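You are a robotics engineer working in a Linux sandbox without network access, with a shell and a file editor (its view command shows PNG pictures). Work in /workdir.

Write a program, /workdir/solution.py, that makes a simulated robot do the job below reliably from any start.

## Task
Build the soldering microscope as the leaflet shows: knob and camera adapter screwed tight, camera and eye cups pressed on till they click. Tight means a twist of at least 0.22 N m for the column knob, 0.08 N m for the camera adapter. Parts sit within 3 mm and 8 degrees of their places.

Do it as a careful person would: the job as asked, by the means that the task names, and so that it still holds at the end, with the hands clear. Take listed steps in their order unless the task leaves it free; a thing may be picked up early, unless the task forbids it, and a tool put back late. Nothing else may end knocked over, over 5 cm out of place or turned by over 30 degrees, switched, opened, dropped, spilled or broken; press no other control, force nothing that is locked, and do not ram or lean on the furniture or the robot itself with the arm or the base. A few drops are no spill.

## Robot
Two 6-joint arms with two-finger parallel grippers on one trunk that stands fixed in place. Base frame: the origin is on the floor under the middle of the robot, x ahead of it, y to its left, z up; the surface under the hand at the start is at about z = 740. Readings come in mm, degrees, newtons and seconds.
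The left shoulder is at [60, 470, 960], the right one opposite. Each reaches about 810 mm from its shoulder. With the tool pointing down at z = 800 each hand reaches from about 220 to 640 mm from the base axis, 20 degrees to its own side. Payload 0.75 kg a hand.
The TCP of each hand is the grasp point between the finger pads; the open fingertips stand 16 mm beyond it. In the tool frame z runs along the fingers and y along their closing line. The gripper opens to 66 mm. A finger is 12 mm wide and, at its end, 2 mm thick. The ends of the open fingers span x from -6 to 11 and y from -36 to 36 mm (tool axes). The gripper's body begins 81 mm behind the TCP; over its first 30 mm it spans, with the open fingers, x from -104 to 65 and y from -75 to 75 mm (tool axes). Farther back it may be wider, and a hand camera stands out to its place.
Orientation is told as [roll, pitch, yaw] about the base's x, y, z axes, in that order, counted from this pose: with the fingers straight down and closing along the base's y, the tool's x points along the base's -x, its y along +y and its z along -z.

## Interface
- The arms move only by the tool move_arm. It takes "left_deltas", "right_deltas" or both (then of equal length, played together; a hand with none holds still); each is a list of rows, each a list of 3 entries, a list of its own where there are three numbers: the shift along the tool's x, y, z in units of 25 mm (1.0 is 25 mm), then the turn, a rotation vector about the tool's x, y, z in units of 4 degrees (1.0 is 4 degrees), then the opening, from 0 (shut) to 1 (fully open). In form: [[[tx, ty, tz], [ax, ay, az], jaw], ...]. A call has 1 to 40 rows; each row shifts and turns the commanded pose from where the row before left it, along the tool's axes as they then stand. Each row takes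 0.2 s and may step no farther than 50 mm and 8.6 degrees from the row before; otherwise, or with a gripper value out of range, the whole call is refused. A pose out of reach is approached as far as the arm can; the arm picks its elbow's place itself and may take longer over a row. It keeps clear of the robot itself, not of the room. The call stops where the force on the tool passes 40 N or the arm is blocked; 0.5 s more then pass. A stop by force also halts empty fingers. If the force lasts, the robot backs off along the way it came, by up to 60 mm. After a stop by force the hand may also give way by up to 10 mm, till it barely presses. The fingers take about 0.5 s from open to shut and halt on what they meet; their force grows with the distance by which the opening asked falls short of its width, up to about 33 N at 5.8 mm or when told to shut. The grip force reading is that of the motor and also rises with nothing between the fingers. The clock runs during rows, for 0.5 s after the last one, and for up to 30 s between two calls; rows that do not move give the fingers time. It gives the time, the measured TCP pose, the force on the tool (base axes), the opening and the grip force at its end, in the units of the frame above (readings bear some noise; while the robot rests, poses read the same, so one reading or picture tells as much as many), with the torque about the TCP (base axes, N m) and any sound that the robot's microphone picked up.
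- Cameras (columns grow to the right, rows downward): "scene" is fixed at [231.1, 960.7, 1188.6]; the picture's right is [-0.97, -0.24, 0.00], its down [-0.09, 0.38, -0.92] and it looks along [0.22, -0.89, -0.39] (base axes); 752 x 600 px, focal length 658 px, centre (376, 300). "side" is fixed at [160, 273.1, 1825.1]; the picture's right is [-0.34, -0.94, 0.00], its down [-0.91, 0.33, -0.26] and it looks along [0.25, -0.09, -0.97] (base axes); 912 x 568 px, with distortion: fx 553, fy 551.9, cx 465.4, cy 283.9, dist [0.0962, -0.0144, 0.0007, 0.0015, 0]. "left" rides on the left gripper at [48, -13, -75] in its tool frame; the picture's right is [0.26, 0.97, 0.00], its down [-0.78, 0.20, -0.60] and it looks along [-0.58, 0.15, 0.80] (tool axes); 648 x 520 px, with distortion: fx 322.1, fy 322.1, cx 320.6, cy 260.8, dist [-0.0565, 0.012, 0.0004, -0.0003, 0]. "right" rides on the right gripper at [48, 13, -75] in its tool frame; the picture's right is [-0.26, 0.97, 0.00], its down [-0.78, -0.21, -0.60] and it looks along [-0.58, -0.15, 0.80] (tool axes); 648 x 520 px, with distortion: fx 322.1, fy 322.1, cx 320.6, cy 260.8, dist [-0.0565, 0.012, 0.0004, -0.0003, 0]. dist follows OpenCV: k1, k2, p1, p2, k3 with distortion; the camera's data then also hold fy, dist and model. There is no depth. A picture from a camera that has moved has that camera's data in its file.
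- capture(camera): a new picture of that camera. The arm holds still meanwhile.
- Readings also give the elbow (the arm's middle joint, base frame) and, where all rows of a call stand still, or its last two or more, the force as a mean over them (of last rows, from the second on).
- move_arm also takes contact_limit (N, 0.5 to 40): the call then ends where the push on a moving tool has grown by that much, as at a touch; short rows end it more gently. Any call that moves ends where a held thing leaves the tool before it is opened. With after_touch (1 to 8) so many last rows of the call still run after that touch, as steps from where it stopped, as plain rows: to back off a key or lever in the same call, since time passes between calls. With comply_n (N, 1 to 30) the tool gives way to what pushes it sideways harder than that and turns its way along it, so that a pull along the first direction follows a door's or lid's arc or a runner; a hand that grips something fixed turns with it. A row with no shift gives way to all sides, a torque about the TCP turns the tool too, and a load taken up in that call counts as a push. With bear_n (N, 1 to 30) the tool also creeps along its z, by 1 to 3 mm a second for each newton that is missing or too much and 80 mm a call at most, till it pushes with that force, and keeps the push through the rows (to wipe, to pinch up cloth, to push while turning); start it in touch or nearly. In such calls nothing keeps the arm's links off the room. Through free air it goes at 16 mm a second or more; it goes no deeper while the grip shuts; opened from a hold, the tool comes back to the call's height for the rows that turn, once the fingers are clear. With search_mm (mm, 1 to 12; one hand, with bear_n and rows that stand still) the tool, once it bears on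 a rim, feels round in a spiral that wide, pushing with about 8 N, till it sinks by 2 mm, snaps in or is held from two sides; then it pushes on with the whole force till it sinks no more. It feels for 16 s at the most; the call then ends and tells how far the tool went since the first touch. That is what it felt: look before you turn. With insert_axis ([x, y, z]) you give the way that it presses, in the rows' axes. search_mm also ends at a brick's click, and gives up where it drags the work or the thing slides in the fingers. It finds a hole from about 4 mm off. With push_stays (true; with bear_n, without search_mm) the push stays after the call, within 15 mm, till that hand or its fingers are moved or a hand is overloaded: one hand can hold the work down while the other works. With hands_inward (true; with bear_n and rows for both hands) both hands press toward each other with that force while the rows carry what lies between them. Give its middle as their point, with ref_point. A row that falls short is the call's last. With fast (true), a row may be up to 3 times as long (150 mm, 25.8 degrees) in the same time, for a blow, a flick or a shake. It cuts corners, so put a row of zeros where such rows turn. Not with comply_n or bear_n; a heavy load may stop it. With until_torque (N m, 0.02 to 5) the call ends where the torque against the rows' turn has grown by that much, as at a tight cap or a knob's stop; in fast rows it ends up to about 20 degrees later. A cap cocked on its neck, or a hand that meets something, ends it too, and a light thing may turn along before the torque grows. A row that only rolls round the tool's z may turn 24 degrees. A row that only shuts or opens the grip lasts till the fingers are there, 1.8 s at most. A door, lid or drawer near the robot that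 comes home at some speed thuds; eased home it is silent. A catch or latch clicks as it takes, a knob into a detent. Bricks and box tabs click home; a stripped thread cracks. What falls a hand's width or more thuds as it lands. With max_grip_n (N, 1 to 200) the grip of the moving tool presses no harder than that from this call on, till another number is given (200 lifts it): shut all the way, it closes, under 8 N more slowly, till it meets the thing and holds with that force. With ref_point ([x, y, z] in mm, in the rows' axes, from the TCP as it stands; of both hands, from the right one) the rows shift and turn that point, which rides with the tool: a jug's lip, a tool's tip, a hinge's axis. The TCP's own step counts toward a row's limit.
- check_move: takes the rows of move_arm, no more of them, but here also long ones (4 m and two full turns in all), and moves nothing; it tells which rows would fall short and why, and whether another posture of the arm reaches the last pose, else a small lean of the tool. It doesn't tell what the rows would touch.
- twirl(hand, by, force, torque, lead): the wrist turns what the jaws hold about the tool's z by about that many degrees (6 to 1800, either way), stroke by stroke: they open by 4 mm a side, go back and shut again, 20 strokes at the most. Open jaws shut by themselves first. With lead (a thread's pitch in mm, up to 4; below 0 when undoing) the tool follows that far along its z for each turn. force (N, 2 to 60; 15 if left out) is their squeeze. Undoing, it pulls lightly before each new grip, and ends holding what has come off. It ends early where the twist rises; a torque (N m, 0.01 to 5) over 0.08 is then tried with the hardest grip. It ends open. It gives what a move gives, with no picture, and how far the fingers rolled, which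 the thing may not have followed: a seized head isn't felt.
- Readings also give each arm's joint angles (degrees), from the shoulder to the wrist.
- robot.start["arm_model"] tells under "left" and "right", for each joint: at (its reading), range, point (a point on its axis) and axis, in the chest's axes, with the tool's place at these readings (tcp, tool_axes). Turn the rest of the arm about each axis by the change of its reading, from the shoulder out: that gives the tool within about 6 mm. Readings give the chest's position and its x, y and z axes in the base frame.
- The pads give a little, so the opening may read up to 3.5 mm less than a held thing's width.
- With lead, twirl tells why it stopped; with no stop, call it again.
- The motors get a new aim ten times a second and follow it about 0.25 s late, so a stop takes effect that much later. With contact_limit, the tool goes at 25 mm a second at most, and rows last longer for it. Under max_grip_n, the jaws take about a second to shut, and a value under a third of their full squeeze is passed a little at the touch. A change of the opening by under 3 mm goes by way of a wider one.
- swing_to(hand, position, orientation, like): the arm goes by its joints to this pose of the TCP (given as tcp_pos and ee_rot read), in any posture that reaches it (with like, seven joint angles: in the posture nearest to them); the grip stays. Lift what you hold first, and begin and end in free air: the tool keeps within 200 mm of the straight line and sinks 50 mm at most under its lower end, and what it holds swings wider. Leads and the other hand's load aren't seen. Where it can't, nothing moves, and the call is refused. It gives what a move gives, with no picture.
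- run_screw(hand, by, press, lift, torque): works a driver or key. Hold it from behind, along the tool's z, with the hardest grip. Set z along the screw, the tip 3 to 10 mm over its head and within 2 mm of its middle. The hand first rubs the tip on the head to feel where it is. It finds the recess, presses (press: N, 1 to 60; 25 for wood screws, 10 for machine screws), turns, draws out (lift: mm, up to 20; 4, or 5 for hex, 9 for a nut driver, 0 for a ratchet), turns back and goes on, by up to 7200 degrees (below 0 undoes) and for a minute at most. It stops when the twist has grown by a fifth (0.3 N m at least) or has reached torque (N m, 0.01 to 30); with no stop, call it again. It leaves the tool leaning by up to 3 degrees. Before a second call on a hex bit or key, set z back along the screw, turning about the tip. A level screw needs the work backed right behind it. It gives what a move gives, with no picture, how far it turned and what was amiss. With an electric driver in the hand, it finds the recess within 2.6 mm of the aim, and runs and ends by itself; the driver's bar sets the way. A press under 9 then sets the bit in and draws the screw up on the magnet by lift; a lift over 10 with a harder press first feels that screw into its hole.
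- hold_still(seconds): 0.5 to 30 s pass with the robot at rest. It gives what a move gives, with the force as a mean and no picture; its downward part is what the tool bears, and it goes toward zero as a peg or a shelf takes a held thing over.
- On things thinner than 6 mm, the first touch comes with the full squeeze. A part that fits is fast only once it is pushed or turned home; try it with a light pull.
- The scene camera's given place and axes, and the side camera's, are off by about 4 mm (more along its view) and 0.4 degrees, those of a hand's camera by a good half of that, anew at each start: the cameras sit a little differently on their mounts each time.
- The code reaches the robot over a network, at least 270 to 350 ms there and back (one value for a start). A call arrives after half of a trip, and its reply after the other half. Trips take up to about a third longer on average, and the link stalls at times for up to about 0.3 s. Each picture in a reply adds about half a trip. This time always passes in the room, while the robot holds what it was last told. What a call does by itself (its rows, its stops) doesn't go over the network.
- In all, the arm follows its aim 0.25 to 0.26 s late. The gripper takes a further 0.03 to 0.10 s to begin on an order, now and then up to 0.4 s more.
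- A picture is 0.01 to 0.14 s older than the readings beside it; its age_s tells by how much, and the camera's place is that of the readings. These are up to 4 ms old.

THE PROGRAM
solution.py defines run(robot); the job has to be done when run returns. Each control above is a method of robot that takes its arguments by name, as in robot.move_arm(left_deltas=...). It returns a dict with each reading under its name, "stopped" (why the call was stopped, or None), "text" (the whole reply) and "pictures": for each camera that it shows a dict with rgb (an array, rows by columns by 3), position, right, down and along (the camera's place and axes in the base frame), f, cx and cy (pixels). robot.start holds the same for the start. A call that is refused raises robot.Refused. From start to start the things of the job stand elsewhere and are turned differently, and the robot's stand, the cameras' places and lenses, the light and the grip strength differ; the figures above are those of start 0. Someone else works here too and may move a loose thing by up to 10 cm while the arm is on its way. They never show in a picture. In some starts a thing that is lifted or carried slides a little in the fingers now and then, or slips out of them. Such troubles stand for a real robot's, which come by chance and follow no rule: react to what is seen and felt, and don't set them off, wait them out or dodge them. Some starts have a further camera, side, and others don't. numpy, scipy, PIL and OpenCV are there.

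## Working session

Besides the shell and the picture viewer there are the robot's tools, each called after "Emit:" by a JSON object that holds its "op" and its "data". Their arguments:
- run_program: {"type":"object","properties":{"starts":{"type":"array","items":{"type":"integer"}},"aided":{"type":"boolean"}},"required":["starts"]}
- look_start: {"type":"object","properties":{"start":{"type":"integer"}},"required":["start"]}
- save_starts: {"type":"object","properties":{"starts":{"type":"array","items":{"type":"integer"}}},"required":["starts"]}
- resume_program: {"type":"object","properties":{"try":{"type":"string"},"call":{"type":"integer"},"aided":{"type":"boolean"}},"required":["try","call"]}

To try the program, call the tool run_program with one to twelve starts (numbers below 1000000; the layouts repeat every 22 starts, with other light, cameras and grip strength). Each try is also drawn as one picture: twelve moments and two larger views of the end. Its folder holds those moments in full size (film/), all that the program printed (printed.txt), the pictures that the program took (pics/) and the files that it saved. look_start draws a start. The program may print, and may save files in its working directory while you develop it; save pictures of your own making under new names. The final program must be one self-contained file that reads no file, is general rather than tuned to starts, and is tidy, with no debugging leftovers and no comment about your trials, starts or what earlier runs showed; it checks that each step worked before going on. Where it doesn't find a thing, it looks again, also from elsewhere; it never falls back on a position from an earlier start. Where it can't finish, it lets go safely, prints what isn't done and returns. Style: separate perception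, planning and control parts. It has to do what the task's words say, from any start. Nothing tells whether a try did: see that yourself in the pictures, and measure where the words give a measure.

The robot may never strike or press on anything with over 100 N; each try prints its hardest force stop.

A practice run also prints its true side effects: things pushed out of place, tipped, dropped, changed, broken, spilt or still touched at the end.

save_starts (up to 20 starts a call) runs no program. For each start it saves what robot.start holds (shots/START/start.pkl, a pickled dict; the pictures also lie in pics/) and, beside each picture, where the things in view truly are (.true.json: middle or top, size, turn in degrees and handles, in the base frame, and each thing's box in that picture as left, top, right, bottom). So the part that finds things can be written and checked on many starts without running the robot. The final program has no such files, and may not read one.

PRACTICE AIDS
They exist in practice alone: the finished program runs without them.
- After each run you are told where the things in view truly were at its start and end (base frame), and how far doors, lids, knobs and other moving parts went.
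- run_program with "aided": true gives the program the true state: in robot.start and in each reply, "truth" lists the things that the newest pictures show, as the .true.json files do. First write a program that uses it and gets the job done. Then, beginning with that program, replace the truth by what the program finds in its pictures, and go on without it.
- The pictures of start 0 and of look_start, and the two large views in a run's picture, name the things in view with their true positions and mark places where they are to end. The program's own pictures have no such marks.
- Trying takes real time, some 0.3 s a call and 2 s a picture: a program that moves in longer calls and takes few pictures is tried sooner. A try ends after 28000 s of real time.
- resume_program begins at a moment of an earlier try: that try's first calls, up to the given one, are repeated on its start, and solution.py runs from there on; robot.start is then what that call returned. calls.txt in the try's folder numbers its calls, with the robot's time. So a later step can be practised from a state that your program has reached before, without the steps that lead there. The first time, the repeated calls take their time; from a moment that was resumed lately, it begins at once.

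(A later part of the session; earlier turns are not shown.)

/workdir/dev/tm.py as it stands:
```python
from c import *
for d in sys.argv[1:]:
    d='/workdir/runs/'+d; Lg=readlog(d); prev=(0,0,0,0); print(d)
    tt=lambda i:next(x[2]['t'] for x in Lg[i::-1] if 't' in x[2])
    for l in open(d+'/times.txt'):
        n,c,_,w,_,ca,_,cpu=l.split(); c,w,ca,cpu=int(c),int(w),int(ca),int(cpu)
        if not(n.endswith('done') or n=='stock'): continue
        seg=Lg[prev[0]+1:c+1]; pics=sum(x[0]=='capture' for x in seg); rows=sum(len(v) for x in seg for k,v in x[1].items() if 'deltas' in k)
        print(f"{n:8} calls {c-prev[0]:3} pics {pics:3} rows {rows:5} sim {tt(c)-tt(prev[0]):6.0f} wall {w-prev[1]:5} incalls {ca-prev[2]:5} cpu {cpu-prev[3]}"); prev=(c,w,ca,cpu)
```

Emit:
{"op": "run_program", "data": {"starts": [7,8,9,4,5,6,10,14,15,17,18,19], "aided": true}}

```text
start 7: the program ran to its end; ended at 2572 s after 820 calls; force stops 2, the hardest at 58 N; side effects: ms eye0 was dropped, not set down; ms eye1 was dropped, not set down; ms adapter was dropped, not set down; picture: runs/029_start7/film.png
truly, at the start (base frame, mm): blue stage plate middle [321.0, 376.0, 753.0], turned 12.0 degrees; stage clip middle [340.0, 297.0, 757.0], turned 29.0 degrees; stage clip middle [463.0, -96.0, 757.0], turned 60.0 degrees; yellow spot lamp middle [527.0, 169.0, 782.0], turned -10.0 degrees; yellow spot lamp middle [354.0, 158.0, 782.0], turned -21.0 degrees; ring light middle [510.0, 255.0, 761.0], turned -90.0 degrees; red guard lens middle [294.0, -20.0, 758.0], turned 125.0 degrees; brass spacer sleeve middle [596.0, -272.0, 760.0], turned -123.0 degrees; focus arm middle [459.0, 459.0, 769.0], turned 16.0 degrees; black column washer middle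 [322.0, -222.0, 758.0], turned -90.0 degrees; zoom body middle [565.0, -110.0, 788.0], turned -90.0 degrees; prism head middle [353.0, -424.0, 772.0], turned -127.0 degrees; eyepiece middle [278.0, 127.0, 764.0], turned 170.0 degrees; eyepiece middle [383.0, -246.0, 773.0], turned 139.0 degrees; column knob middle [472.0, -268.0, 761.0], turned -97.0 degrees; camera adapter middle [589.0, -206.0, 768.0], turned -142.0 degrees
truly, at the end (base frame, mm): blue stage plate middle [321.0, 376.0, 753.0], turned 13.0 degrees; stage clip middle [340.0, 297.0, 757.0], turned 29.0 degrees; stage clip middle [463.0, -95.0, 757.0], turned 60.0 degrees; yellow spot lamp middle [527.0, 169.0, 782.0], turned -10.0 degrees; yellow spot lamp middle [354.0, 158.0, 782.0], turned -21.0 degrees; ring light middle [510.0, 255.0, 761.0], turned -90.0 degrees; red guard lens middle [250.0, -10.0, 749.0], turned 141.0 degrees; brass spacer sleeve middle [596.0, -272.0, 760.0], turned -122.0 degrees; focus arm middle [505.0, 6.0, 880.0], turned -53.0 degrees; black column washer middle [322.0, -222.0, 758.0], turned -90.0 degrees; zoom body middle [473.0, -19.0, 882.0], turned -113.0 degrees; prism head middle [285.0, 24.0, 790.0], turned 177.0 degrees; eyepiece middle [493.0, 39.0, 782.0], turned 85.0 degrees; eyepiece middle [304.0, -57.0, 764.0], turned 151.0 degrees; column knob middle [472.0, -268.0, 761.0], turned -97.0 degrees; camera adapter middle [293.0, 7.0, 767.0], turned -158.0 degrees
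Trying again: the prism head does not go in.
Trying again: the camera adapter is not in its place.
Trying again: no camera adapter has been found.
Trying again: the camera adapter is not where it was.
Trying again: the eyepiece is not in its place.
Trying again: the eyepiece is not in its place.
Trying again: the fingers do not get round the eyepiece.
Trying again: the eyepiece is not in its place.
Trying again: the eyepiece is not where it was.
Trying again: the fingers do not get round the eyepiece.
Not fitted: stage plate, stage clip, stage clip, spot lamp, spot lamp, ring light, guard lens, spacer sleeve, column washer, column knob, camera adapter, camera, eyepiece, eyepiece, eye cup, eye cup.

start 8: the program ran to its end; ended at 2487 s after 830 calls; force stops 1, the hardest at 41 N; side effects: ms eye0 on the floor; ms eye1 on the floor; ms eye0 was dropped, not set down; ms eye1 was dropped, not set down; picture: runs/029_start8/film.png
truly, at the start (base frame, mm): blue stage plate middle [310.0, 164.0, 753.0], turned -85.0 degrees; stage clip middle [271.0, -152.0, 752.0], turned -108.0 degrees; stage clip middle [612.0, -85.0, 757.0], turned 104.0 degrees; yellow spot lamp middle [421.0, 30.0, 782.0], turned -135.0 degrees; yellow spot lamp middle [663.0, -310.0, 773.0], turned -118.0 degrees; ring light middle [542.0, 47.0, 761.0], turned 133.0 degrees; red guard lens middle [430.0, -443.0, 758.0], turned 54.0 degrees; brass spacer sleeve middle [467.0, -517.0, 760.0], turned 7.0 degrees; focus arm middle [499.0, 233.0, 768.0], turned 163.0 degrees; black column washer middle [322.0, -472.0, 758.0], turned -90.0 degrees; zoom body middle [635.0, -431.0, 779.0], turned -103.0 degrees; prism head middle [541.0, -462.0, 781.0], turned 89.0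 degrees; eyepiece middle [514.0, -80.0, 773.0], turned -166.0 degrees; eyepiece middle [486.0, -739.0, 755.0], turned -175.0 degrees; column knob middle [678.0, -528.0, 752.0], turned -28.0 degrees; camera adapter middle [580.0, -578.0, 768.0], turned -167.0 degrees
truly, at the end (base frame, mm): blue stage plate middle [310.0, 164.0, 753.0], turned -85.0 degrees; stage clip middle [269.0, -152.0, 751.0], turned -109.0 degrees; stage clip middle [613.0, -86.0, 757.0], turned 104.0 degrees; yellow spot lamp middle [421.0, 30.0, 782.0], turned -135.0 degrees; yellow spot lamp middle [663.0, -310.0, 773.0], turned -118.0 degrees; ring light middle [542.0, 47.0, 761.0], turned 133.0 degrees; red guard lens middle [430.0, -443.0, 758.0], turned 54.0 degrees; brass spacer sleeve middle [467.0, -517.0, 760.0], turned 7.0 degrees; focus arm middle [495.0, -217.0, 880.0], turned -83.0 degrees; black column washer middle [315.0, -485.0, 755.0], turned -83.0 degrees; zoom body middle [455.0, -222.0, 882.0], turned 16.0 degrees; prism head middle [449.0, -228.0, 945.0], turned -40.0 degrees; eyepiece middle [388.0, 154.0, 15.0], turned 119.0 degrees; eyepiece middle [-820.0, -17.0, 15.0], turned 80.0 degrees; column knob middle [678.0, -528.0, 752.0], turned -28.0 degrees; camera adapter middle [461.0, -213.0, 965.0], turned 58.0 degrees
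Trying again: the fingers do not get round the focus arm.
Trying again: the fingers do not get round the prism head.
Trying again: the camera has slipped from the fingers.
Trying again: no camera has been found.
Trying again: no camera has been found.
Trying again: the eyepiece is not in its place.
Trying again: the eyepiece is not in its place.
Trying again: the eyepiece is not in its place.
Trying again: the eyepiece is not in its place.
Trying again: no eyepiece has been found.

start 9: the program ran to its end; ended at 1699 s after 557 calls; force stops 0; side effects: ms cup1 is still touched; picture: runs/029_start9/film.png
truly, at the start (base frame, mm): blue stage plate middle [326.0, 212.0, 753.0], turned 4.0 degrees; stage clip middle [264.0, 284.0, 748.0], turned -28.0 degrees; stage clip middle [350.0, 125.0, 757.0], turned 161.0 degrees; yellow spot lamp middle [398.0, 308.0, 782.0], turned 99.0 degrees; yellow spot lamp middle [494.0, 109.0, 782.0], turned -42.0 degrees; ring light middle [510.0, 205.0, 761.0], turned -90.0 degrees; red guard lens middle [559.0, -418.0, 756.0], turned -107.0 degrees; brass spacer sleeve middle [460.0, -354.0, 760.0], turned 106.0 degrees; focus arm middle [588.0, 420.0, 769.0], turned 176.0 degrees; black column washer middle [322.0, -272.0, 758.0], turned -90.0 degrees; zoom body middle [598.0, -149.0, 788.0], turned -90.0 degrees; prism head middle [558.0, -276.0, 781.0], turned -124.0 degrees; eyepiece middle [381.0, -318.0, 773.0], turned 83.0 degrees; eyepiece middle [277.0, 51.0, 764.0], turned -50.0 degrees; column knob middle [309.0, -204.0, 761.0], turned 42.0 degrees; camera adapter middle [402.0, -494.0, 759.0], turned -167.0 degrees
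truly, at the end (base frame, mm): blue stage plate middle [326.0, 212.0, 753.0], turned 5.0 degrees; stage clip middle [264.0, 284.0, 748.0], turned -28.0 degrees; stage clip middle [351.0, 125.0, 757.0], turned 161.0 degrees; yellow spot lamp middle [398.0, 308.0, 782.0], turned 99.0 degrees; yellow spot lamp middle [494.0, 109.0, 782.0], turned -42.0 degrees; ring light middle [510.0, 205.0, 761.0], turned -90.0 degrees; red guard lens middle [559.0, -422.0, 755.0], turned -106.0 degrees; brass spacer sleeve middle [460.0, -355.0, 760.0], turned 105.0 degrees; focus arm middle [495.0, -15.0, 880.0], turned -85.0 degrees; black column washer middle [322.0, -272.0, 758.0], turned -90.0 degrees; zoom body middle [453.0, -19.0, 883.0], turned -28.0 degrees; prism head middle [572.0, -229.0, 785.0], turned 64.0 degrees; eyepiece middle [479.0, -279.0, 764.0], turned -106.0 degrees; eyepiece middle [478.0, -115.0, 1064.0], turned -75.0 degrees; column knob middle [309.0, -204.0, 761.0], turned 42.0 degrees; camera adapter middle [555.0, -220.0, 766.0], turned 63.0 degrees
Trying again: the prism head slipped from the fingers.
Trying again: the camera has slipped from the fingers.
Trying again: no camera has been found.
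Trying again: no camera has been found.
Trying again: the eyepiece is not where it was.
Trying again: the eye cup does not click.
Trying again: there is no room to put the eye cup down.
Trying again: there is no room to put the eye cup down.

start 4: the program ran to its end; ended at 1343 s after 451 calls; force stops 2, the hardest at 40 N; side effects: ms arm is still touched; picture: runs/029_start4/film.png
truly, at the start (base frame, mm): blue stage plate middle [397.0, 331.0, 753.0], turned -27.0 degrees; stage clip middle [558.0, 355.0, 748.0], turned 71.0 degrees; stage clip middle [637.0, 356.0, 748.0], turned 101.0 degrees; yellow spot lamp middle [351.0, -20.0, 782.0], turned 41.0 degrees; yellow spot lamp middle [715.0, -286.0, 773.0], turned -142.0 degrees; ring light middle [629.0, 128.0, 761.0], turned 153.0 degrees; red guard lens middle [723.0, -199.0, 750.0], turned 22.0 degrees; brass spacer sleeve middle [474.0, -372.0, 760.0], turned 2.0 degrees; focus arm middle [563.0, 275.0, 771.0], turned -90.0 degrees; black column washer middle [372.0, -322.0, 758.0], turned -90.0 degrees; zoom body middle [510.0, -223.0, 788.0], turned 120.0 degrees; prism head middle [573.0, -387.0, 781.0], turned -13.0 degrees; eyepiece middle [374.0, -160.0, 773.0], turned 161.0 degrees; eyepiece middle [317.0, -214.0, 764.0], turned -107.0 degrees; column knob middle [316.0, -402.0, 752.0], turned -114.0 degrees; camera adapter middle [522.0, -521.0, 759.0], turned 116.0 degrees
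truly, at the end (base frame, mm): blue stage plate middle [504.0, -60.0, 767.0], turned -90.0 degrees; stage clip middle [526.0, -93.0, 775.0], turned -91.0 degrees; stage clip middle [526.0, -26.0, 775.0], turned -90.0 degrees; yellow spot lamp middle [503.0, -126.0, 800.0], turned 90.0 degrees; yellow spot lamp middle [504.0, 6.0, 800.0], turned -90.0 degrees; ring light middle [541.0, -58.0, 870.0], turned -92.0 degrees; red guard lens middle [503.0, -57.0, 872.0], turned -5.0 degrees; brass spacer sleeve middle [601.0, -60.0, 894.0], turned 67.0 degrees; focus arm middle [441.0, 129.0, 775.0], turned -30.0 degrees; black column washer middle [372.0, -322.0, 758.0], turned -90.0 degrees; zoom body middle [510.0, -223.0, 788.0], turned 120.0 degrees; prism head middle [573.0, -387.0, 781.0], turned -13.0 degrees; eyepiece middle [374.0, -160.0, 773.0], turned 161.0 degrees; eyepiece middle [317.0, -214.0, 764.0], turned -107.0 degrees; column knob middle [316.0, -402.0, 752.0], turned -114.0 degrees; camera adapter middle [522.0, -521.0, 759.0], turned 116.0 degrees
Trying again: the right arm was stopped on its way: stopped in row 5 (right hand): the force on the tool passed its limit at 40 N (the readings are from after the stop); the commanded pose is now the measured one.
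Trying again: the focus arm is not where it was.
Trying again: the right arm was stopped on its way: stopped in row 3 (right hand): the force on the tool passed its limit at 40 N (the readings are from after the stop); the commanded pose is now the measured one.
Trying again: the right arm finds no free way.

start 5: the program ran to its end; ended at 2162 s after 721 calls; force stops 0; side effects: none; picture: runs/029_start5/film.png
truly, at the start (base frame, mm): blue stage plate middle [332.0, 407.0, 752.0], turned 100.0 degrees; stage clip middle [336.0, 250.0, 757.0], turned -68.0 degrees; stage clip middle [437.0, 302.0, 757.0], turned 135.0 degrees; yellow spot lamp middle [679.0, -138.0, 773.0], turned 83.0 degrees; yellow spot lamp middle [454.0, -307.0, 782.0], turned -74.0 degrees; ring light middle [560.0, 255.0, 761.0], turned -90.0 degrees; red guard lens middle [513.0, -208.0, 758.0], turned -104.0 degrees; brass spacer sleeve middle [397.0, -404.0, 751.0], turned 155.0 degrees; focus arm middle [552.0, 479.0, 768.0], turned -159.0 degrees; black column washer middle [372.0, -222.0, 758.0], turned -90.0 degrees; zoom body middle [585.0, -106.0, 788.0], turned 55.0 degrees; prism head middle [626.0, -324.0, 781.0], turned -115.0 degrees; eyepiece middle [315.0, -227.0, 764.0], turned 2.0 degrees; eyepiece middle [349.0, -19.0, 773.0], turned 171.0 degrees; column knob middle [345.0, -104.0, 761.0], turned 96.0 degrees; camera adapter middle [334.0, -379.0, 759.0], turned -127.0 degrees
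truly, at the end (base frame, mm): blue stage plate middle [503.0, 37.0, 767.0], turned -90.0 degrees; stage clip middle [526.0, 72.0, 775.0], turned -90.0 degrees; stage clip middle [526.0, 3.0, 775.0], turned -89.0 degrees; yellow spot lamp middle [503.0, 103.0, 800.0], turned -90.0 degrees; yellow spot lamp middle [503.0, -28.0, 800.0], turned 89.0 degrees; ring light middle [541.0, 41.0, 871.0], turned -93.0 degrees; red guard lens middle [503.0, 43.0, 874.0], turned -66.0 degrees; brass spacer sleeve middle [601.0, 38.0, 894.0], turned 98.0 degrees; focus arm middle [544.0, 37.0, 927.0], turned -90.0 degrees; black column washer middle [601.0, 37.0, 951.0], turned -172.0 degrees; zoom body middle [503.0, 37.0, 930.0], turned 41.0 degrees; prism head middle [495.0, 38.0, 993.0], turned -96.0 degrees; eyepiece middle [315.0, -227.0, 764.0], turned 2.0 degrees; eyepiece middle [349.0, -20.0, 773.0], turned 171.0 degrees; column knob middle [601.0, 37.0, 965.0], turned 42.0 degrees; camera adapter middle [514.0, 36.0, 1012.0], turned 21.0 degrees
Trying again: the camera slipped from the fingers.

start 6: the program ran to its end; ended at 2438 s after 762 calls; force stops 0; side effects: ms head is still touched; picture: runs/029_start6/film.png
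truly, at the start (base frame, mm): blue stage plate middle [388.0, 246.0, 753.0], turned 72.0 degrees; stage clip middle [328.0, -41.0, 751.0], turned 54.0 degrees; stage clip middle [692.0, 148.0, 748.0], turned -160.0 degrees; yellow spot lamp middle [381.0, -274.0, 782.0], turned 154.0 degrees; yellow spot lamp middle [342.0, -121.0, 782.0], turned -140.0 degrees; ring light middle [560.0, 105.0, 761.0], turned -90.0 degrees; red guard lens middle [457.0, -368.0, 758.0], turned -31.0 degrees; brass spacer sleeve middle [315.0, -293.0, 751.0], turned -88.0 degrees; focus arm middle [539.0, 288.0, 771.0], turned 158.0 degrees; black column washer middle [372.0, -372.0, 758.0], turned -90.0 degrees; zoom body middle [532.0, -259.0, 788.0], turned 7.0 degrees; prism head middle [596.0, -533.0, 776.0], turned -22.0 degrees; eyepiece middle [706.0, -384.0, 764.0], turned 176.0 degrees; eyepiece middle [352.0, -189.0, 773.0], turned -13.0 degrees; column knob middle [631.0, -361.0, 761.0], turned -16.0 degrees; camera adapter middle [558.0, -330.0, 768.0], turned 37.0 degrees
truly, at the end (base frame, mm): blue stage plate middle [503.0, -110.0, 767.0], turned -90.0 degrees; stage clip middle [526.0, -143.0, 775.0], turned -90.0 degrees; stage clip middle [526.0, -75.0, 775.0], turned -90.0 degrees; yellow spot lamp middle [503.0, -175.0, 800.0], turned 90.0 degrees; yellow spot lamp middle [503.0, -43.0, 800.0], turned -90.0 degrees; ring light middle [541.0, -116.0, 871.0], turned -84.0 degrees; red guard lens middle [504.0, -119.0, 874.0], turned 21.0 degrees; brass spacer sleeve middle [601.0, -110.0, 894.0], turned 133.0 degrees; focus arm middle [544.0, -112.0, 927.0], turned -88.0 degrees; black column washer middle [602.0, -110.0, 951.0], turned 93.0 degrees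; zoom body middle [504.0, -114.0, 930.0], turned -89.0 degrees; prism head middle [494.0, -109.0, 1001.0], turned -88.0 degrees; eyepiece middle [706.0, -384.0, 764.0], turned 176.0 degrees; eyepiece middle [352.0, -189.0, 773.0], turned -13.0 degrees; column knob middle [601.0, -110.0, 965.0], turned -70.0 degrees; camera adapter middle [558.0, -330.0, 768.0], turned 37.0 degrees
Trying again: the stage plate is not where it was.
Trying again: the fingers do not get round the focus arm.
Trying again: the prism head does not sit right.
Trying again: the prism head does not go in.
Trying again: the prism head does not go in.

start 10: the program ran to its end; ended at 2196 s after 712 calls; force stops 0; side effects: ms camera is still touched; picture: runs/029_start10/film.png
truly, at the start (base frame, mm): blue stage plate middle [381.0, 314.0, 753.0], turned -174.0 degrees; stage clip middle [616.0, 170.0, 757.0], turned -18.0 degrees; stage clip middle [358.0, 121.0, 757.0], turned 77.0 degrees; yellow spot lamp middle [481.0, 163.0, 782.0], turned -164.0 degrees; yellow spot lamp middle [420.0, -243.0, 782.0], turned 1.0 degrees; ring light middle [560.0, 255.0, 761.0], turned -90.0 degrees; red guard lens middle [594.0, -193.0, 758.0], turned 23.0 degrees; brass spacer sleeve middle [315.0, -325.0, 751.0], turned -178.0 degrees; focus arm middle [591.0, 419.0, 771.0], turned 42.0 degrees; black column washer middle [372.0, -222.0, 758.0], turned -90.0 degrees; zoom body middle [689.0, -87.0, 783.0], turned 4.0 degrees; prism head middle [610.0, -324.0, 781.0], turned -50.0 degrees; eyepiece middle [690.0, -204.0, 764.0], turned -3.0 degrees; eyepiece middle [313.0, -58.0, 764.0], turned -168.0 degrees; column knob middle [509.0, -378.0, 752.0], turned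 -78.0 degrees; camera adapter middle [469.0, -308.0, 768.0], turned -89.0 degrees
truly, at the end (base frame, mm): blue stage plate middle [504.0, 39.0, 767.0], turned -90.0 degrees; stage clip middle [527.0, 4.0, 775.0], turned -90.0 degrees; stage clip middle [527.0, 72.0, 775.0], turned -89.0 degrees; yellow spot lamp middle [504.0, 105.0, 800.0], turned -90.0 degrees; yellow spot lamp middle [504.0, -27.0, 800.0], turned 91.0 degrees; ring light middle [542.0, 42.0, 871.0], turned -93.0 degrees; red guard lens middle [504.0, 44.0, 874.0], turned 72.0 degrees; brass spacer sleeve middle [602.0, 39.0, 894.0], turned 128.0 degrees; focus arm middle [545.0, 38.0, 927.0], turned -90.0 degrees; black column washer middle [602.0, 38.0, 951.0], turned -42.0 degrees; zoom body middle [503.0, 38.0, 930.0], turned 39.0 degrees; prism head middle [496.0, 38.0, 993.0], turned -94.0 degrees; eyepiece middle [690.0, -204.0, 764.0], turned -3.0 degrees; eyepiece middle [313.0, -58.0, 764.0], turned -168.0 degrees; column knob middle [602.0, 39.0, 965.0], turned 155.0 degrees; camera adapter middle [515.0, 37.0, 1012.0], turned -130.0 degrees
Trying again: the column knob is not where it was.

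start 14: the program ran to its end; ended at 2211 s after 718 calls; force stops 0; side effects: ms head is still touched; ms adapter is still touched; picture: runs/029_start14/film.png
truly, at the start (base frame, mm): blue stage plate middle [418.0, 389.0, 753.0], turned 178.0 degrees; stage clip middle [371.0, 261.0, 757.0], turned 105.0 degrees; stage clip middle [353.0, 197.0, 757.0], turned -74.0 degrees; yellow spot lamp middle [446.0, 156.0, 782.0], turned 172.0 degrees; yellow spot lamp middle [568.0, 181.0, 782.0], turned 10.0 degrees; ring light middle [560.0, 255.0, 761.0], turned -90.0 degrees; red guard lens middle [346.0, -372.0, 755.0], turned 46.0 degrees; brass spacer sleeve middle [592.0, -329.0, 760.0], turned -126.0 degrees; focus arm middle [586.0, 451.0, 769.0], turned -87.0 degrees; black column washer middle [372.0, -222.0, 758.0], turned -90.0 degrees; zoom body middle [510.0, -349.0, 788.0], turned -45.0 degrees; prism head middle [635.0, -222.0, 781.0], turned -16.0 degrees; eyepiece middle [311.0, -117.0, 764.0], turned -141.0 degrees; eyepiece middle [522.0, -204.0, 773.0], turned 47.0 degrees; column knob middle [461.0, -247.0, 761.0], turned 18.0 degrees; camera adapter middle [436.0, -168.0, 768.0], turned 69.0 degrees
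truly, at the end (base frame, mm): blue stage plate middle [503.0, 39.0, 767.0], turned -90.0 degrees; stage clip middle [526.0, 73.0, 775.0], turned -89.0 degrees; stage clip middle [526.0, 5.0, 775.0], turned -90.0 degrees; yellow spot lamp middle [503.0, -27.0, 800.0], turned 90.0 degrees; yellow spot lamp middle [503.0, 105.0, 800.0], turned -90.0 degrees; ring light middle [541.0, 39.0, 871.0], turned -89.0 degrees; red guard lens middle [503.0, 38.0, 874.0], turned 136.0 degrees; brass spacer sleeve middle [601.0, 40.0, 894.0], turned -169.0 degrees; focus arm middle [544.0, 36.0, 927.0], turned -86.0 degrees; black column washer middle [601.0, 39.0, 951.0], turned -175.0 degrees; zoom body middle [503.0, 33.0, 930.0], turned -117.0 degrees; prism head middle [495.0, 31.0, 993.0], turned -86.0 degrees; eyepiece middle [311.0, -117.0, 764.0], turned -141.0 degrees; eyepiece middle [522.0, -204.0, 773.0], turned 47.0 degrees; column knob middle [601.0, 39.0, 965.0], turned -29.0 degrees; camera adapter middle [515.0, 33.0, 1013.0], turned -23.0 degrees
Trying again: the fingers have not closed on the column washer.
Trying again: the column washer is not where it was.
Trying again: the column washer slipped from the fingers.

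start 15: the program ran to its end; ended at 2161 s after 715 calls; force stops 0; side effects: ms head is still touched; ms adapter is still touched; picture: runs/029_start15/film.png
truly, at the start (base frame, mm): blue stage plate middle [366.0, 391.0, 753.0], turned -104.0 degrees; stage clip middle [331.0, 21.0, 757.0], turned -80.0 degrees; stage clip middle [336.0, 223.0, 752.0], turned 151.0 degrees; yellow spot lamp middle [442.0, 219.0, 782.0], turned -141.0 degrees; yellow spot lamp middle [426.0, -255.0, 782.0], turned 110.0 degrees; ring light middle [560.0, 255.0, 761.0], turned -90.0 degrees; red guard lens middle [453.0, -158.0, 758.0], turned 75.0 degrees; brass spacer sleeve middle [364.0, -280.0, 760.0], turned -84.0 degrees; focus arm middle [610.0, 453.0, 769.0], turned 62.0 degrees; black column washer middle [372.0, -222.0, 758.0], turned -90.0 degrees; zoom body middle [611.0, -139.0, 788.0], turned -177.0 degrees; prism head middle [579.0, -331.0, 781.0], turned 174.0 degrees; eyepiece middle [315.0, -352.0, 764.0], turned -57.0 degrees; eyepiece middle [391.0, -83.0, 773.0], turned 99.0 degrees; column knob middle [463.0, -353.0, 761.0], turned 21.0 degrees; camera adapter middle [701.0, -282.0, 759.0], turned -96.0 degrees
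truly, at the end (base frame, mm): blue stage plate middle [504.0, 41.0, 767.0], turned 90.0 degrees; stage clip middle [527.0, 7.0, 775.0], turned -91.0 degrees; stage clip middle [527.0, 75.0, 775.0], turned -91.0 degrees; yellow spot lamp middle [504.0, 107.0, 800.0], turned -90.0 degrees; yellow spot lamp middle [503.0, -25.0, 800.0], turned 89.0 degrees; ring light middle [542.0, 47.0, 871.0], turned -97.0 degrees; red guard lens middle [504.0, 52.0, 874.0], turned 7.0 degrees; brass spacer sleeve middle [602.0, 41.0, 894.0], turned -5.0 degrees; focus arm middle [545.0, 43.0, 927.0], turned -93.0 degrees; black column washer middle [602.0, 40.0, 951.0], turned 16.0 degrees; zoom body middle [505.0, 45.0, 930.0], turned 128.0 degrees; prism head middle [497.0, 46.0, 993.0], turned -92.0 degrees; eyepiece middle [315.0, -352.0, 764.0], turned -57.0 degrees; eyepiece middle [391.0, -83.0, 773.0], turned 99.0 degrees; column knob middle [602.0, 40.0, 965.0], turned -147.0 degrees; camera adapter middle [516.0, 45.0, 1012.0], turned -72.0 degrees

start 17: the program ran to its end; ended at 2516 s after 816 calls; force stops 2, the hardest at 40 N; side effects: ms head is still touched; ms adapter is still touched; picture: runs/029_start17/film.png
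truly, at the start (base frame, mm): blue stage plate middle [390.0, 341.0, 753.0], turned 127.0 degrees; stage clip middle [356.0, 131.0, 757.0], turned -177.0 degrees; stage clip middle [310.0, 275.0, 748.0], turned 18.0 degrees; yellow spot lamp middle [406.0, 231.0, 782.0], turned 30.0 degrees; yellow spot lamp middle [608.0, -324.0, 782.0], turned -93.0 degrees; ring light middle [560.0, 155.0, 761.0], turned -90.0 degrees; red guard lens middle [522.0, -250.0, 758.0], turned -39.0 degrees; brass spacer sleeve middle [432.0, -353.0, 760.0], turned 106.0 degrees; focus arm middle [593.0, 361.0, 769.0], turned 153.0 degrees; black column washer middle [372.0, -322.0, 758.0], turned -90.0 degrees; zoom body middle [762.0, -324.0, 779.0], turned -91.0 degrees; prism head middle [501.0, -531.0, 772.0], turned 71.0 degrees; eyepiece middle [694.0, -246.0, 764.0], turned -86.0 degrees; eyepiece middle [658.0, -420.0, 773.0], turned -13.0 degrees; column knob middle [515.0, -366.0, 761.0], turned -7.0 degrees; camera adapter middle [363.0, -540.0, 759.0], turned 126.0 degrees
truly, at the end (base frame, mm): blue stage plate middle [504.0, -60.0, 767.0], turned -90.0 degrees; stage clip middle [526.0, -93.0, 775.0], turned -90.0 degrees; stage clip middle [526.0, -25.0, 775.0], turned -91.0 degrees; yellow spot lamp middle [503.0, 6.0, 800.0], turned -90.0 degrees; yellow spot lamp middle [503.0, -126.0, 800.0], turned 90.0 degrees; ring light middle [541.0, -65.0, 871.0], turned -85.0 degrees; red guard lens middle [503.0, -67.0, 874.0], turned 55.0 degrees; brass spacer sleeve middle [601.0, -60.0, 894.0], turned 33.0 degrees; focus arm middle [544.0, -61.0, 927.0], turned -88.0 degrees; black column washer middle [602.0, -60.0, 951.0], turned 21.0 degrees; zoom body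 middle [504.0, -63.0, 930.0], turned 5.0 degrees; prism head middle [496.0, -64.0, 993.0], turned -87.0 degrees; eyepiece middle [694.0, -246.0, 764.0], turned -86.0 degrees; eyepiece middle [658.0, -420.0, 773.0], turned -13.0 degrees; column knob middle [601.0, -60.0, 965.0], turned 80.0 degrees; camera adapter middle [515.0, -63.0, 1016.0], turned -60.0 degrees
Trying again: the left arm cannot reach that far.
Trying again: the right arm was stopped on its way: stopped in row 3 (right hand): the force on the tool passed its limit at 40 N (the readings are from after the stop); the commanded pose is now the measured one.
Trying again: the right arm was stopped on its way: stopped in row 4 (right hand): the force on the tool passed its limit at 40 N (the readings are from after the stop); the commanded pose is now the measured one.
Trying again: the focus arm is not in its place.

start 18: the program ran to its end; ended at 2177 s after 680 calls; force stops 0; side effects: ms camera is still touched; picture: runs/029_start18/film.png
truly, at the start (base frame, mm): blue stage plate middle [334.0, 172.0, 753.0], turned 86.0 degrees; stage clip middle [379.0, 341.0, 748.0], turned -144.0 degrees; stage clip middle [314.0, -68.0, 757.0], turned -176.0 degrees; yellow spot lamp middle [392.0, 58.0, 782.0], turned 23.0 degrees; yellow spot lamp middle [538.0, 27.0, 782.0], turned 97.0 degrees; ring light middle [510.0, 105.0, 761.0], turned -90.0 degrees; red guard lens middle [377.0, -533.0, 754.0], turned 135.0 degrees; brass spacer sleeve middle [277.0, -173.0, 756.0], turned -23.0 degrees; focus arm middle [542.0, 301.0, 771.0], turned 158.0 degrees; black column washer middle [322.0, -372.0, 758.0], turned -90.0 degrees; zoom body middle [582.0, -283.0, 788.0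], turned -176.0 degrees; prism head middle [560.0, -478.0, 781.0], turned 101.0 degrees; eyepiece middle [262.0, -331.0, 764.0], turned 164.0 degrees; eyepiece middle [429.0, -288.0, 773.0], turned -37.0 degrees; column knob middle [494.0, -330.0, 761.0], turned -167.0 degrees; camera adapter middle [261.0, -447.0, 759.0], turned 122.0 degrees
truly, at the end (base frame, mm): blue stage plate middle [452.0, -111.0, 767.0], turned 90.0 degrees; stage clip middle [475.0, -78.0, 775.0], turned -90.0 degrees; stage clip middle [474.0, -146.0, 775.0], turned -90.0 degrees; yellow spot lamp middle [452.0, -177.0, 800.0], turned 90.0 degrees; yellow spot lamp middle [452.0, -46.0, 800.0], turned -90.0 degrees; ring light middle [490.0, -113.0, 871.0], turned -88.0 degrees; red guard lens middle [452.0, -115.0, 874.0], turned -30.0 degrees; brass spacer sleeve middle [550.0, -112.0, 894.0], turned -160.0 degrees; focus arm middle [493.0, -112.0, 927.0], turned -90.0 degrees; black column washer middle [550.0, -112.0, 951.0], turned -132.0 degrees; zoom body middle [452.0, -112.0, 930.0], turned 174.0 degrees; prism head middle [444.0, -111.0, 993.0], turned -92.0 degrees; eyepiece middle [262.0, -331.0, 764.0], turned 164.0 degrees; eyepiece middle [429.0, -289.0, 773.0], turned -37.0 degrees; column knob middle [550.0, -112.0, 965.0], turned 112.0 degrees; camera adapter middle [463.0, -112.0, 1012.0], turned -12.0 degrees
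Trying again: the eye cup is not where it was.
Trying again: the camera has slipped from the fingers.

start 19: the program ran to its end; ended at 1568 s after 523 calls; force stops 0; side effects: none; picture: runs/029_start19/film.png
truly, at the start (base frame, mm): blue stage plate middle [304.0, 210.0, 753.0], turned -66.0 degrees; stage clip middle [387.0, 63.0, 757.0], turned 92.0 degrees; stage clip middle [322.0, -48.0, 757.0], turned -140.0 degrees; yellow spot lamp middle [586.0, 24.0, 782.0], turned 72.0 degrees; yellow spot lamp middle [388.0, -509.0, 782.0], turned -44.0 degrees; ring light middle [510.0, 105.0, 761.0], turned -90.0 degrees; red guard lens middle [511.0, -250.0, 758.0], turned 114.0 degrees; brass spacer sleeve middle [321.0, -433.0, 760.0], turned -138.0 degrees; focus arm middle [461.0, 291.0, 771.0], turned -173.0 degrees; black column washer middle [322.0, -372.0, 758.0], turned -90.0 degrees; zoom body middle [687.0, -349.0, 779.0], turned -121.0 degrees; prism head middle [542.0, -367.0, 781.0], turned 50.0 degrees; eyepiece middle [358.0, -238.0, 773.0], turned -149.0 degrees; eyepiece middle [333.0, -302.0, 773.0], turned -17.0 degrees; column knob middle [443.0, -451.0, 761.0], turned 2.0 degrees; camera adapter middle [435.0, -364.0, 768.0], turned 103.0 degrees
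truly, at the end (base frame, mm): blue stage plate middle [453.0, -110.0, 767.0], turned 90.0 degrees; stage clip middle [477.0, -75.0, 775.0], turned -90.0 degrees; stage clip middle [476.0, -144.0, 775.0], turned -90.0 degrees; yellow spot lamp middle [454.0, -44.0, 800.0], turned -90.0 degrees; yellow spot lamp middle [454.0, -175.0, 800.0], turned 91.0 degrees; ring light middle [492.0, -107.0, 870.0], turned -93.0 degrees; red guard lens middle [454.0, -104.0, 872.0], turned -141.0 degrees; brass spacer sleeve middle [552.0, -110.0, 894.0], turned 96.0 degrees; focus arm middle [610.0, -221.0, 766.0], turned 82.0 degrees; black column washer middle [322.0, -372.0, 758.0], turned -90.0 degrees; zoom body middle [687.0, -349.0, 779.0], turned -121.0 degrees; prism head middle [542.0, -367.0, 781.0], turned 50.0 degrees; eyepiece middle [358.0, -238.0, 773.0], turned -149.0 degrees; eyepiece middle [333.0, -302.0, 773.0], turned -17.0 degrees; column knob middle [443.0, -451.0, 761.0], turned 2.0 degrees; camera adapter middle [435.0, -364.0, 768.0], turned 103.0 degrees
Trying again: the fingers do not get round the focus arm.
Trying again: the focus arm is not in its place.
Trying again: the focus arm seems to lie where no hand can take it.
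Trying again: the focus arm seems to lie where no hand can take it.
```

```bash
cd /workdir; python dev/tm.py 029_start5 029_start10 029_start18 029_start15 2>&1 | tail -70; df -h /workdir | tail -1; du -sh runs
```

```text
/workdir/runs/029_start5
stock    calls  58 pics  28 rows   403 sim    132 wall   380 incalls   148 cpu 54
0done    calls  29 pics  12 rows   221 sim    103 wall   131 incalls   107 cpu 13
1done    calls  30 pics  12 rows   248 sim     88 wall   144 incalls   110 cpu 19
2done    calls  29 pics  12 rows   223 sim     80 wall   162 incalls   132 cpu 16
3done    calls  32 pics  12 rows   263 sim     96 wall   185 incalls   142 cpu 21
4done    calls  51 pics  17 rows   471 sim    163 wall   282 incalls   214 cpu 34
5done    calls  34 pics  12 rows   255 sim     90 wall   180 incalls   160 cpu 14
6done    calls  31 pics  12 rows   239 sim     84 wall   128 incalls   106 cpu 18
7done    calls  36 pics  14 rows   259 sim     93 wall   158 incalls   139 cpu 16
8done    calls  32 pics  12 rows   253 sim     91 wall   143 incalls   112 cpu 20
9done    calls  58 pics  21 rows   492 sim    164 wall   370 incalls   333 cpu 25
10done   calls  84 pics  21 rows  1059 sim    300 wall   671 incalls   629 cpu 21
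11done   calls  30 pics  12 rows   237 sim     85 wall   123 incalls    95 cpu 20
12done   calls  36 pics  14 rows   310 sim    117 wall   177 incalls   140 cpu 31
13done   calls  88 pics  22 rows   985 sim    304 wall   892 incalls   855 cpu 30
/workdir/runs/029_start10
stock    calls  58 pics  28 rows   412 sim    136 wall   350 incalls   144 cpu 54
0done    calls  27 pics  12 rows   194 sim     97 wall   129 incalls    94 cpu 12
1done    calls  33 pics  12 rows   253 sim     94 wall   167 incalls   127 cpu 19
2done    calls  29 pics  12 rows   222 sim     82 wall   145 incalls   119 cpu 18
3done    calls  35 pics  14 rows   299 sim    111 wall   239 incalls   184 cpu 27
4done    calls  30 pics  12 rows   226 sim     98 wall   228 incalls   150 cpu 30
5done    calls  34 pics  12 rows   249 sim     91 wall   182 incalls   164 cpu 15
6done    calls  30 pics  12 rows   210 sim     78 wall   132 incalls   109 cpu 17
7done    calls  51 pics  17 rows   399 sim    143 wall   221 incalls   182 cpu 23
8done    calls  51 pics  17 rows   442 sim    151 wall   256 incalls   224 cpu 25
9done    calls  36 pics  16 rows   278 sim    101 wall   210 incalls   180 cpu 19
10done   calls 111 pics  32 rows  1437 sim    418 wall   849 incalls   766 cpu 43
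11done   calls  33 pics  13 rows   243 sim     85 wall   125 incalls   106 cpu 15
12done   calls  33 pics  16 rows   251 sim    102 wall   209 incalls   169 cpu 32
13done   calls  90 pics  22 rows   989 sim    320 wall   928 incalls   881 cpu 31
/workdir/runs/029_start18
stock    calls  58 pics  28 rows   406 sim    138 wall   337 incalls   144 cpu 52
0done    calls  26 pics  12 rows   189 sim     99 wall   150 incalls    99 cpu 16
1done    calls  30 pics  12 rows   232 sim     94 wall   157 incalls   116 cpu 24
2done    calls  29 pics  12 rows   268 sim     93 wall   166 incalls   139 cpu 17
3done    calls  32 pics  12 rows   304 sim    107 wall   223 incalls   177 cpu 22
4done    calls  52 pics  19 rows   415 sim    151 wall   280 incalls   220 cpu 27
5done    calls  51 pics  17 rows   424 sim    146 wall   245 incalls   216 cpu 21
6done    calls  30 pics  12 rows   236 sim     83 wall   117 incalls    97 cpu 15
7done    calls  33 pics  12 rows   285 sim     98 wall   163 incalls   138 cpu 16
8done    calls  50 pics  17 rows   424 sim    147 wall   291 incalls   257 cpu 23
9done    calls  31 pics  14 rows   229 sim     91 wall   187 incalls   155 cpu 21
10done   calls  67 pics  19 rows  1005 sim    273 wall   632 incalls   586 cpu 23
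11done   calls  35 pics  14 rows   242 sim     96 wall   170 incalls   139 cpu 23
12done   calls  31 pics  12 rows   262 sim    102 wall   164 incalls   134 cpu 27
13done   calls  68 pics  20 rows   931 sim    280 wall   841 incalls   800 cpu 32
/workdir/runs/029_start15
stock    calls  58 pics  28 rows   412 sim    134 wall   365 incalls   152 cpu 50
0done    calls  28 pics  12 rows   218 sim    103 wall   123 incalls   100 cpu 13
1done    calls  29 pics  12 rows   206 sim     82 wall   142 incalls    98 cpu 21
2done    calls  33 pics  14 rows   254 sim     93 wall   194 incalls   160 cpu 19
3done    calls  30 pics  12 rows   223 sim     88 wall   173 incalls   127 cpu 22
4done    calls  30 pics  12 rows   234 sim     88 wall   175 incalls   130 cpu 20
5done    calls  34 pics  12 rows   258 sim     88 wall   170 incalls   154 cpu 11
6done    calls  29 pics  12 rows   214 sim     80 wall   144 incalls   120 cpu 19
7done    calls  46 pics  18 rows   301 sim    107 wall   189 incalls   171 cpu 13
8done    calls  48 pics  17 rows   407 sim    140 wall   211 incalls   170 cpu 24
9done    calls  47 pics  18 rows   374 sim    132 wall   416 incalls   375 cpu 25
10done   calls 159 pics  34 rows  1554 sim    523 wall  1081 incalls  1007 cpu 38
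11done   calls  32 pics  12 rows   251 sim     89 wall   134 incalls   108 cpu 18
12done   calls  36 pics  14 rows   268 sim    106 wall   141 incalls    98 cpu 27
/dev/vda        252G  6.7G   75G   9% /
5.0G	runs
```

```bash
cd /workdir && for s in 4 5 6 7 8 9 10 14 15 17 18 19; do echo "## $s"; grep -E "SETBACK|GAVE|CRASH|TIME UP|missing|FINISHED" runs/029_start$s/notes.txt | cut -c1-130; grep DONE runs/029_start$s/notes.txt | awk '{printf "%s:%s ",$3,$1}'; echo; done
```

```text
## 4
58 missing []
397 SETBACK the right arm was stopped on its way: stopped in row 5 (right hand): the force on the tool passed its limit at 40 N (t
407 SETBACK the focus arm is not where it was
449 SETBACK the right arm was stopped on its way: stopped in row 3 (right hand): the force on the tool passed its limit at 40 N (t
451 SETBACK the right arm finds no free way
451 GAVE UP the focus arm could not be fitted
0:103 1:149 2:195 3:225 4:256 5:307 6:335 7:368 
## 5
58 missing []
707 SETBACK the camera slipped from the fingers
721 TIME UP
0:87 1:117 2:146 3:178 4:229 5:263 6:294 7:330 8:362 9:420 10:504 11:534 12:570 13:658 
## 6
58 missing []
82 SETBACK the stage plate is not where it was
394 SETBACK the fingers do not get round the focus arm
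624 SETBACK the prism head does not sit right
668 SETBACK the prism head does not go in
722 SETBACK the prism head does not go in
762 TIME UP
0:136 1:165 2:210 3:240 4:271 5:324 6:352 7:385 8:444 9:485 10:556 11:587 
## 7
58 missing []
190 SETBACK the prism head does not go in
276 SETBACK the camera adapter is not in its place
342 SETBACK no camera adapter has been found
419 SETBACK the camera adapter is not where it was
419 GAVE UP the camera adapter could not be fitted
463 SETBACK the eyepiece is not in its place
507 SETBACK the eyepiece is not in its place
581 SETBACK the fingers do not get round the eyepiece
581 GAVE UP the eyepiece could not be fitted
678 SETBACK the eyepiece is not in its place
690 SETBACK the eyepiece is not where it was
765 SETBACK the fingers do not get round the eyepiece
765 GAVE UP the eyepiece could not be fitted
816 FINISHED
8:112 11:146 12:231 
## 8
58 missing []
67 SETBACK the fingers do not get round the focus arm
162 SETBACK the fingers do not get round the prism head
320 SETBACK the camera has slipped from the fingers
390 SETBACK no camera has been found
448 SETBACK no camera has been found
448 GAVE UP the camera could not be fitted
487 SETBACK the eyepiece is not in its place
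589 SETBACK the eyepiece is not in its place
633 SETBACK the eyepiece is not in its place
633 GAVE UP the eyepiece could not be fitted
737 SETBACK the eyepiece is not in its place
804 SETBACK no eyepiece has been found
830 TIME UP
8:121 11:153 12:193 13:271 
## 9
58 missing []
134 SETBACK the prism head slipped from the fingers
290 SETBACK the camera has slipped from the fingers
360 SETBACK no camera has been found
418 SETBACK no camera has been found
418 GAVE UP the camera could not be fitted
423 SETBACK the eyepiece is not where it was
547 SETBACK the eye cup does not click
551 SETBACK there is no room to put the eye cup down
554 SETBACK there is no room to put the eye cup down
554 GAVE UP the eye cup could not be fitted
557 CRASH Traceback (most recent call last):
8:93 11:125 12:171 13:244 15:466 16:497 checkpoint(b,f'{i}done');:try: 
## 10
58 missing []
435 SETBACK the column knob is not where it was
712 TIME UP
0:85 1:118 2:147 3:182 4:212 5:246 6:276 7:327 8:378 9:414 10:525 11:558 12:591 13:681 
## 14
58 missing []
373 SETBACK the fingers have not closed on the column washer
378 SETBACK the column washer is not where it was
395 SETBACK the column washer slipped from the fingers
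718 TIME UP
0:86 1:131 2:160 3:191 4:222 5:255 6:284 7:318 8:365 9:449 10:590 11:623 12:652 
## 15
58 missing []
715 TIME UP
0:86 1:115 2:148 3:178 4:208 5:242 6:271 7:317 8:365 9:412 10:571 11:603 12:639 
## 17
58 missing []
99 SETBACK the left arm cannot reach that far
430 SETBACK the right arm was stopped on its way: stopped in row 3 (right hand): the force on the tool passed its limit at 40 N (t
433 SETBACK the right arm was stopped on its way: stopped in row 4 (right hand): the force on the tool passed its limit at 40 N (t
486 SETBACK the focus arm is not in its place
816 TIME UP
0:155 1:184 2:213 3:246 4:279 5:333 6:364 7:399 8:612 9:640 10:722 11:752 12:784 
## 18
58 missing []
626 SETBACK the eye cup is not where it was
679 SETBACK the camera has slipped from the fingers
680 TIME UP
0:84 1:114 2:143 3:175 4:227 5:278 6:308 7:341 8:391 9:422 10:489 11:524 12:555 13:623 
## 19
58 missing []
381 SETBACK the fingers do not get round the focus arm
448 SETBACK the focus arm is not in its place
515 SETBACK the focus arm seems to lie where no hand can take it
523 SETBACK the focus arm seems to lie where no hand can take it
523 GAVE UP the focus arm could not be fitted
0:103 1:132 2:180 3:210 4:257 5:309 6:339 7:372 
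```

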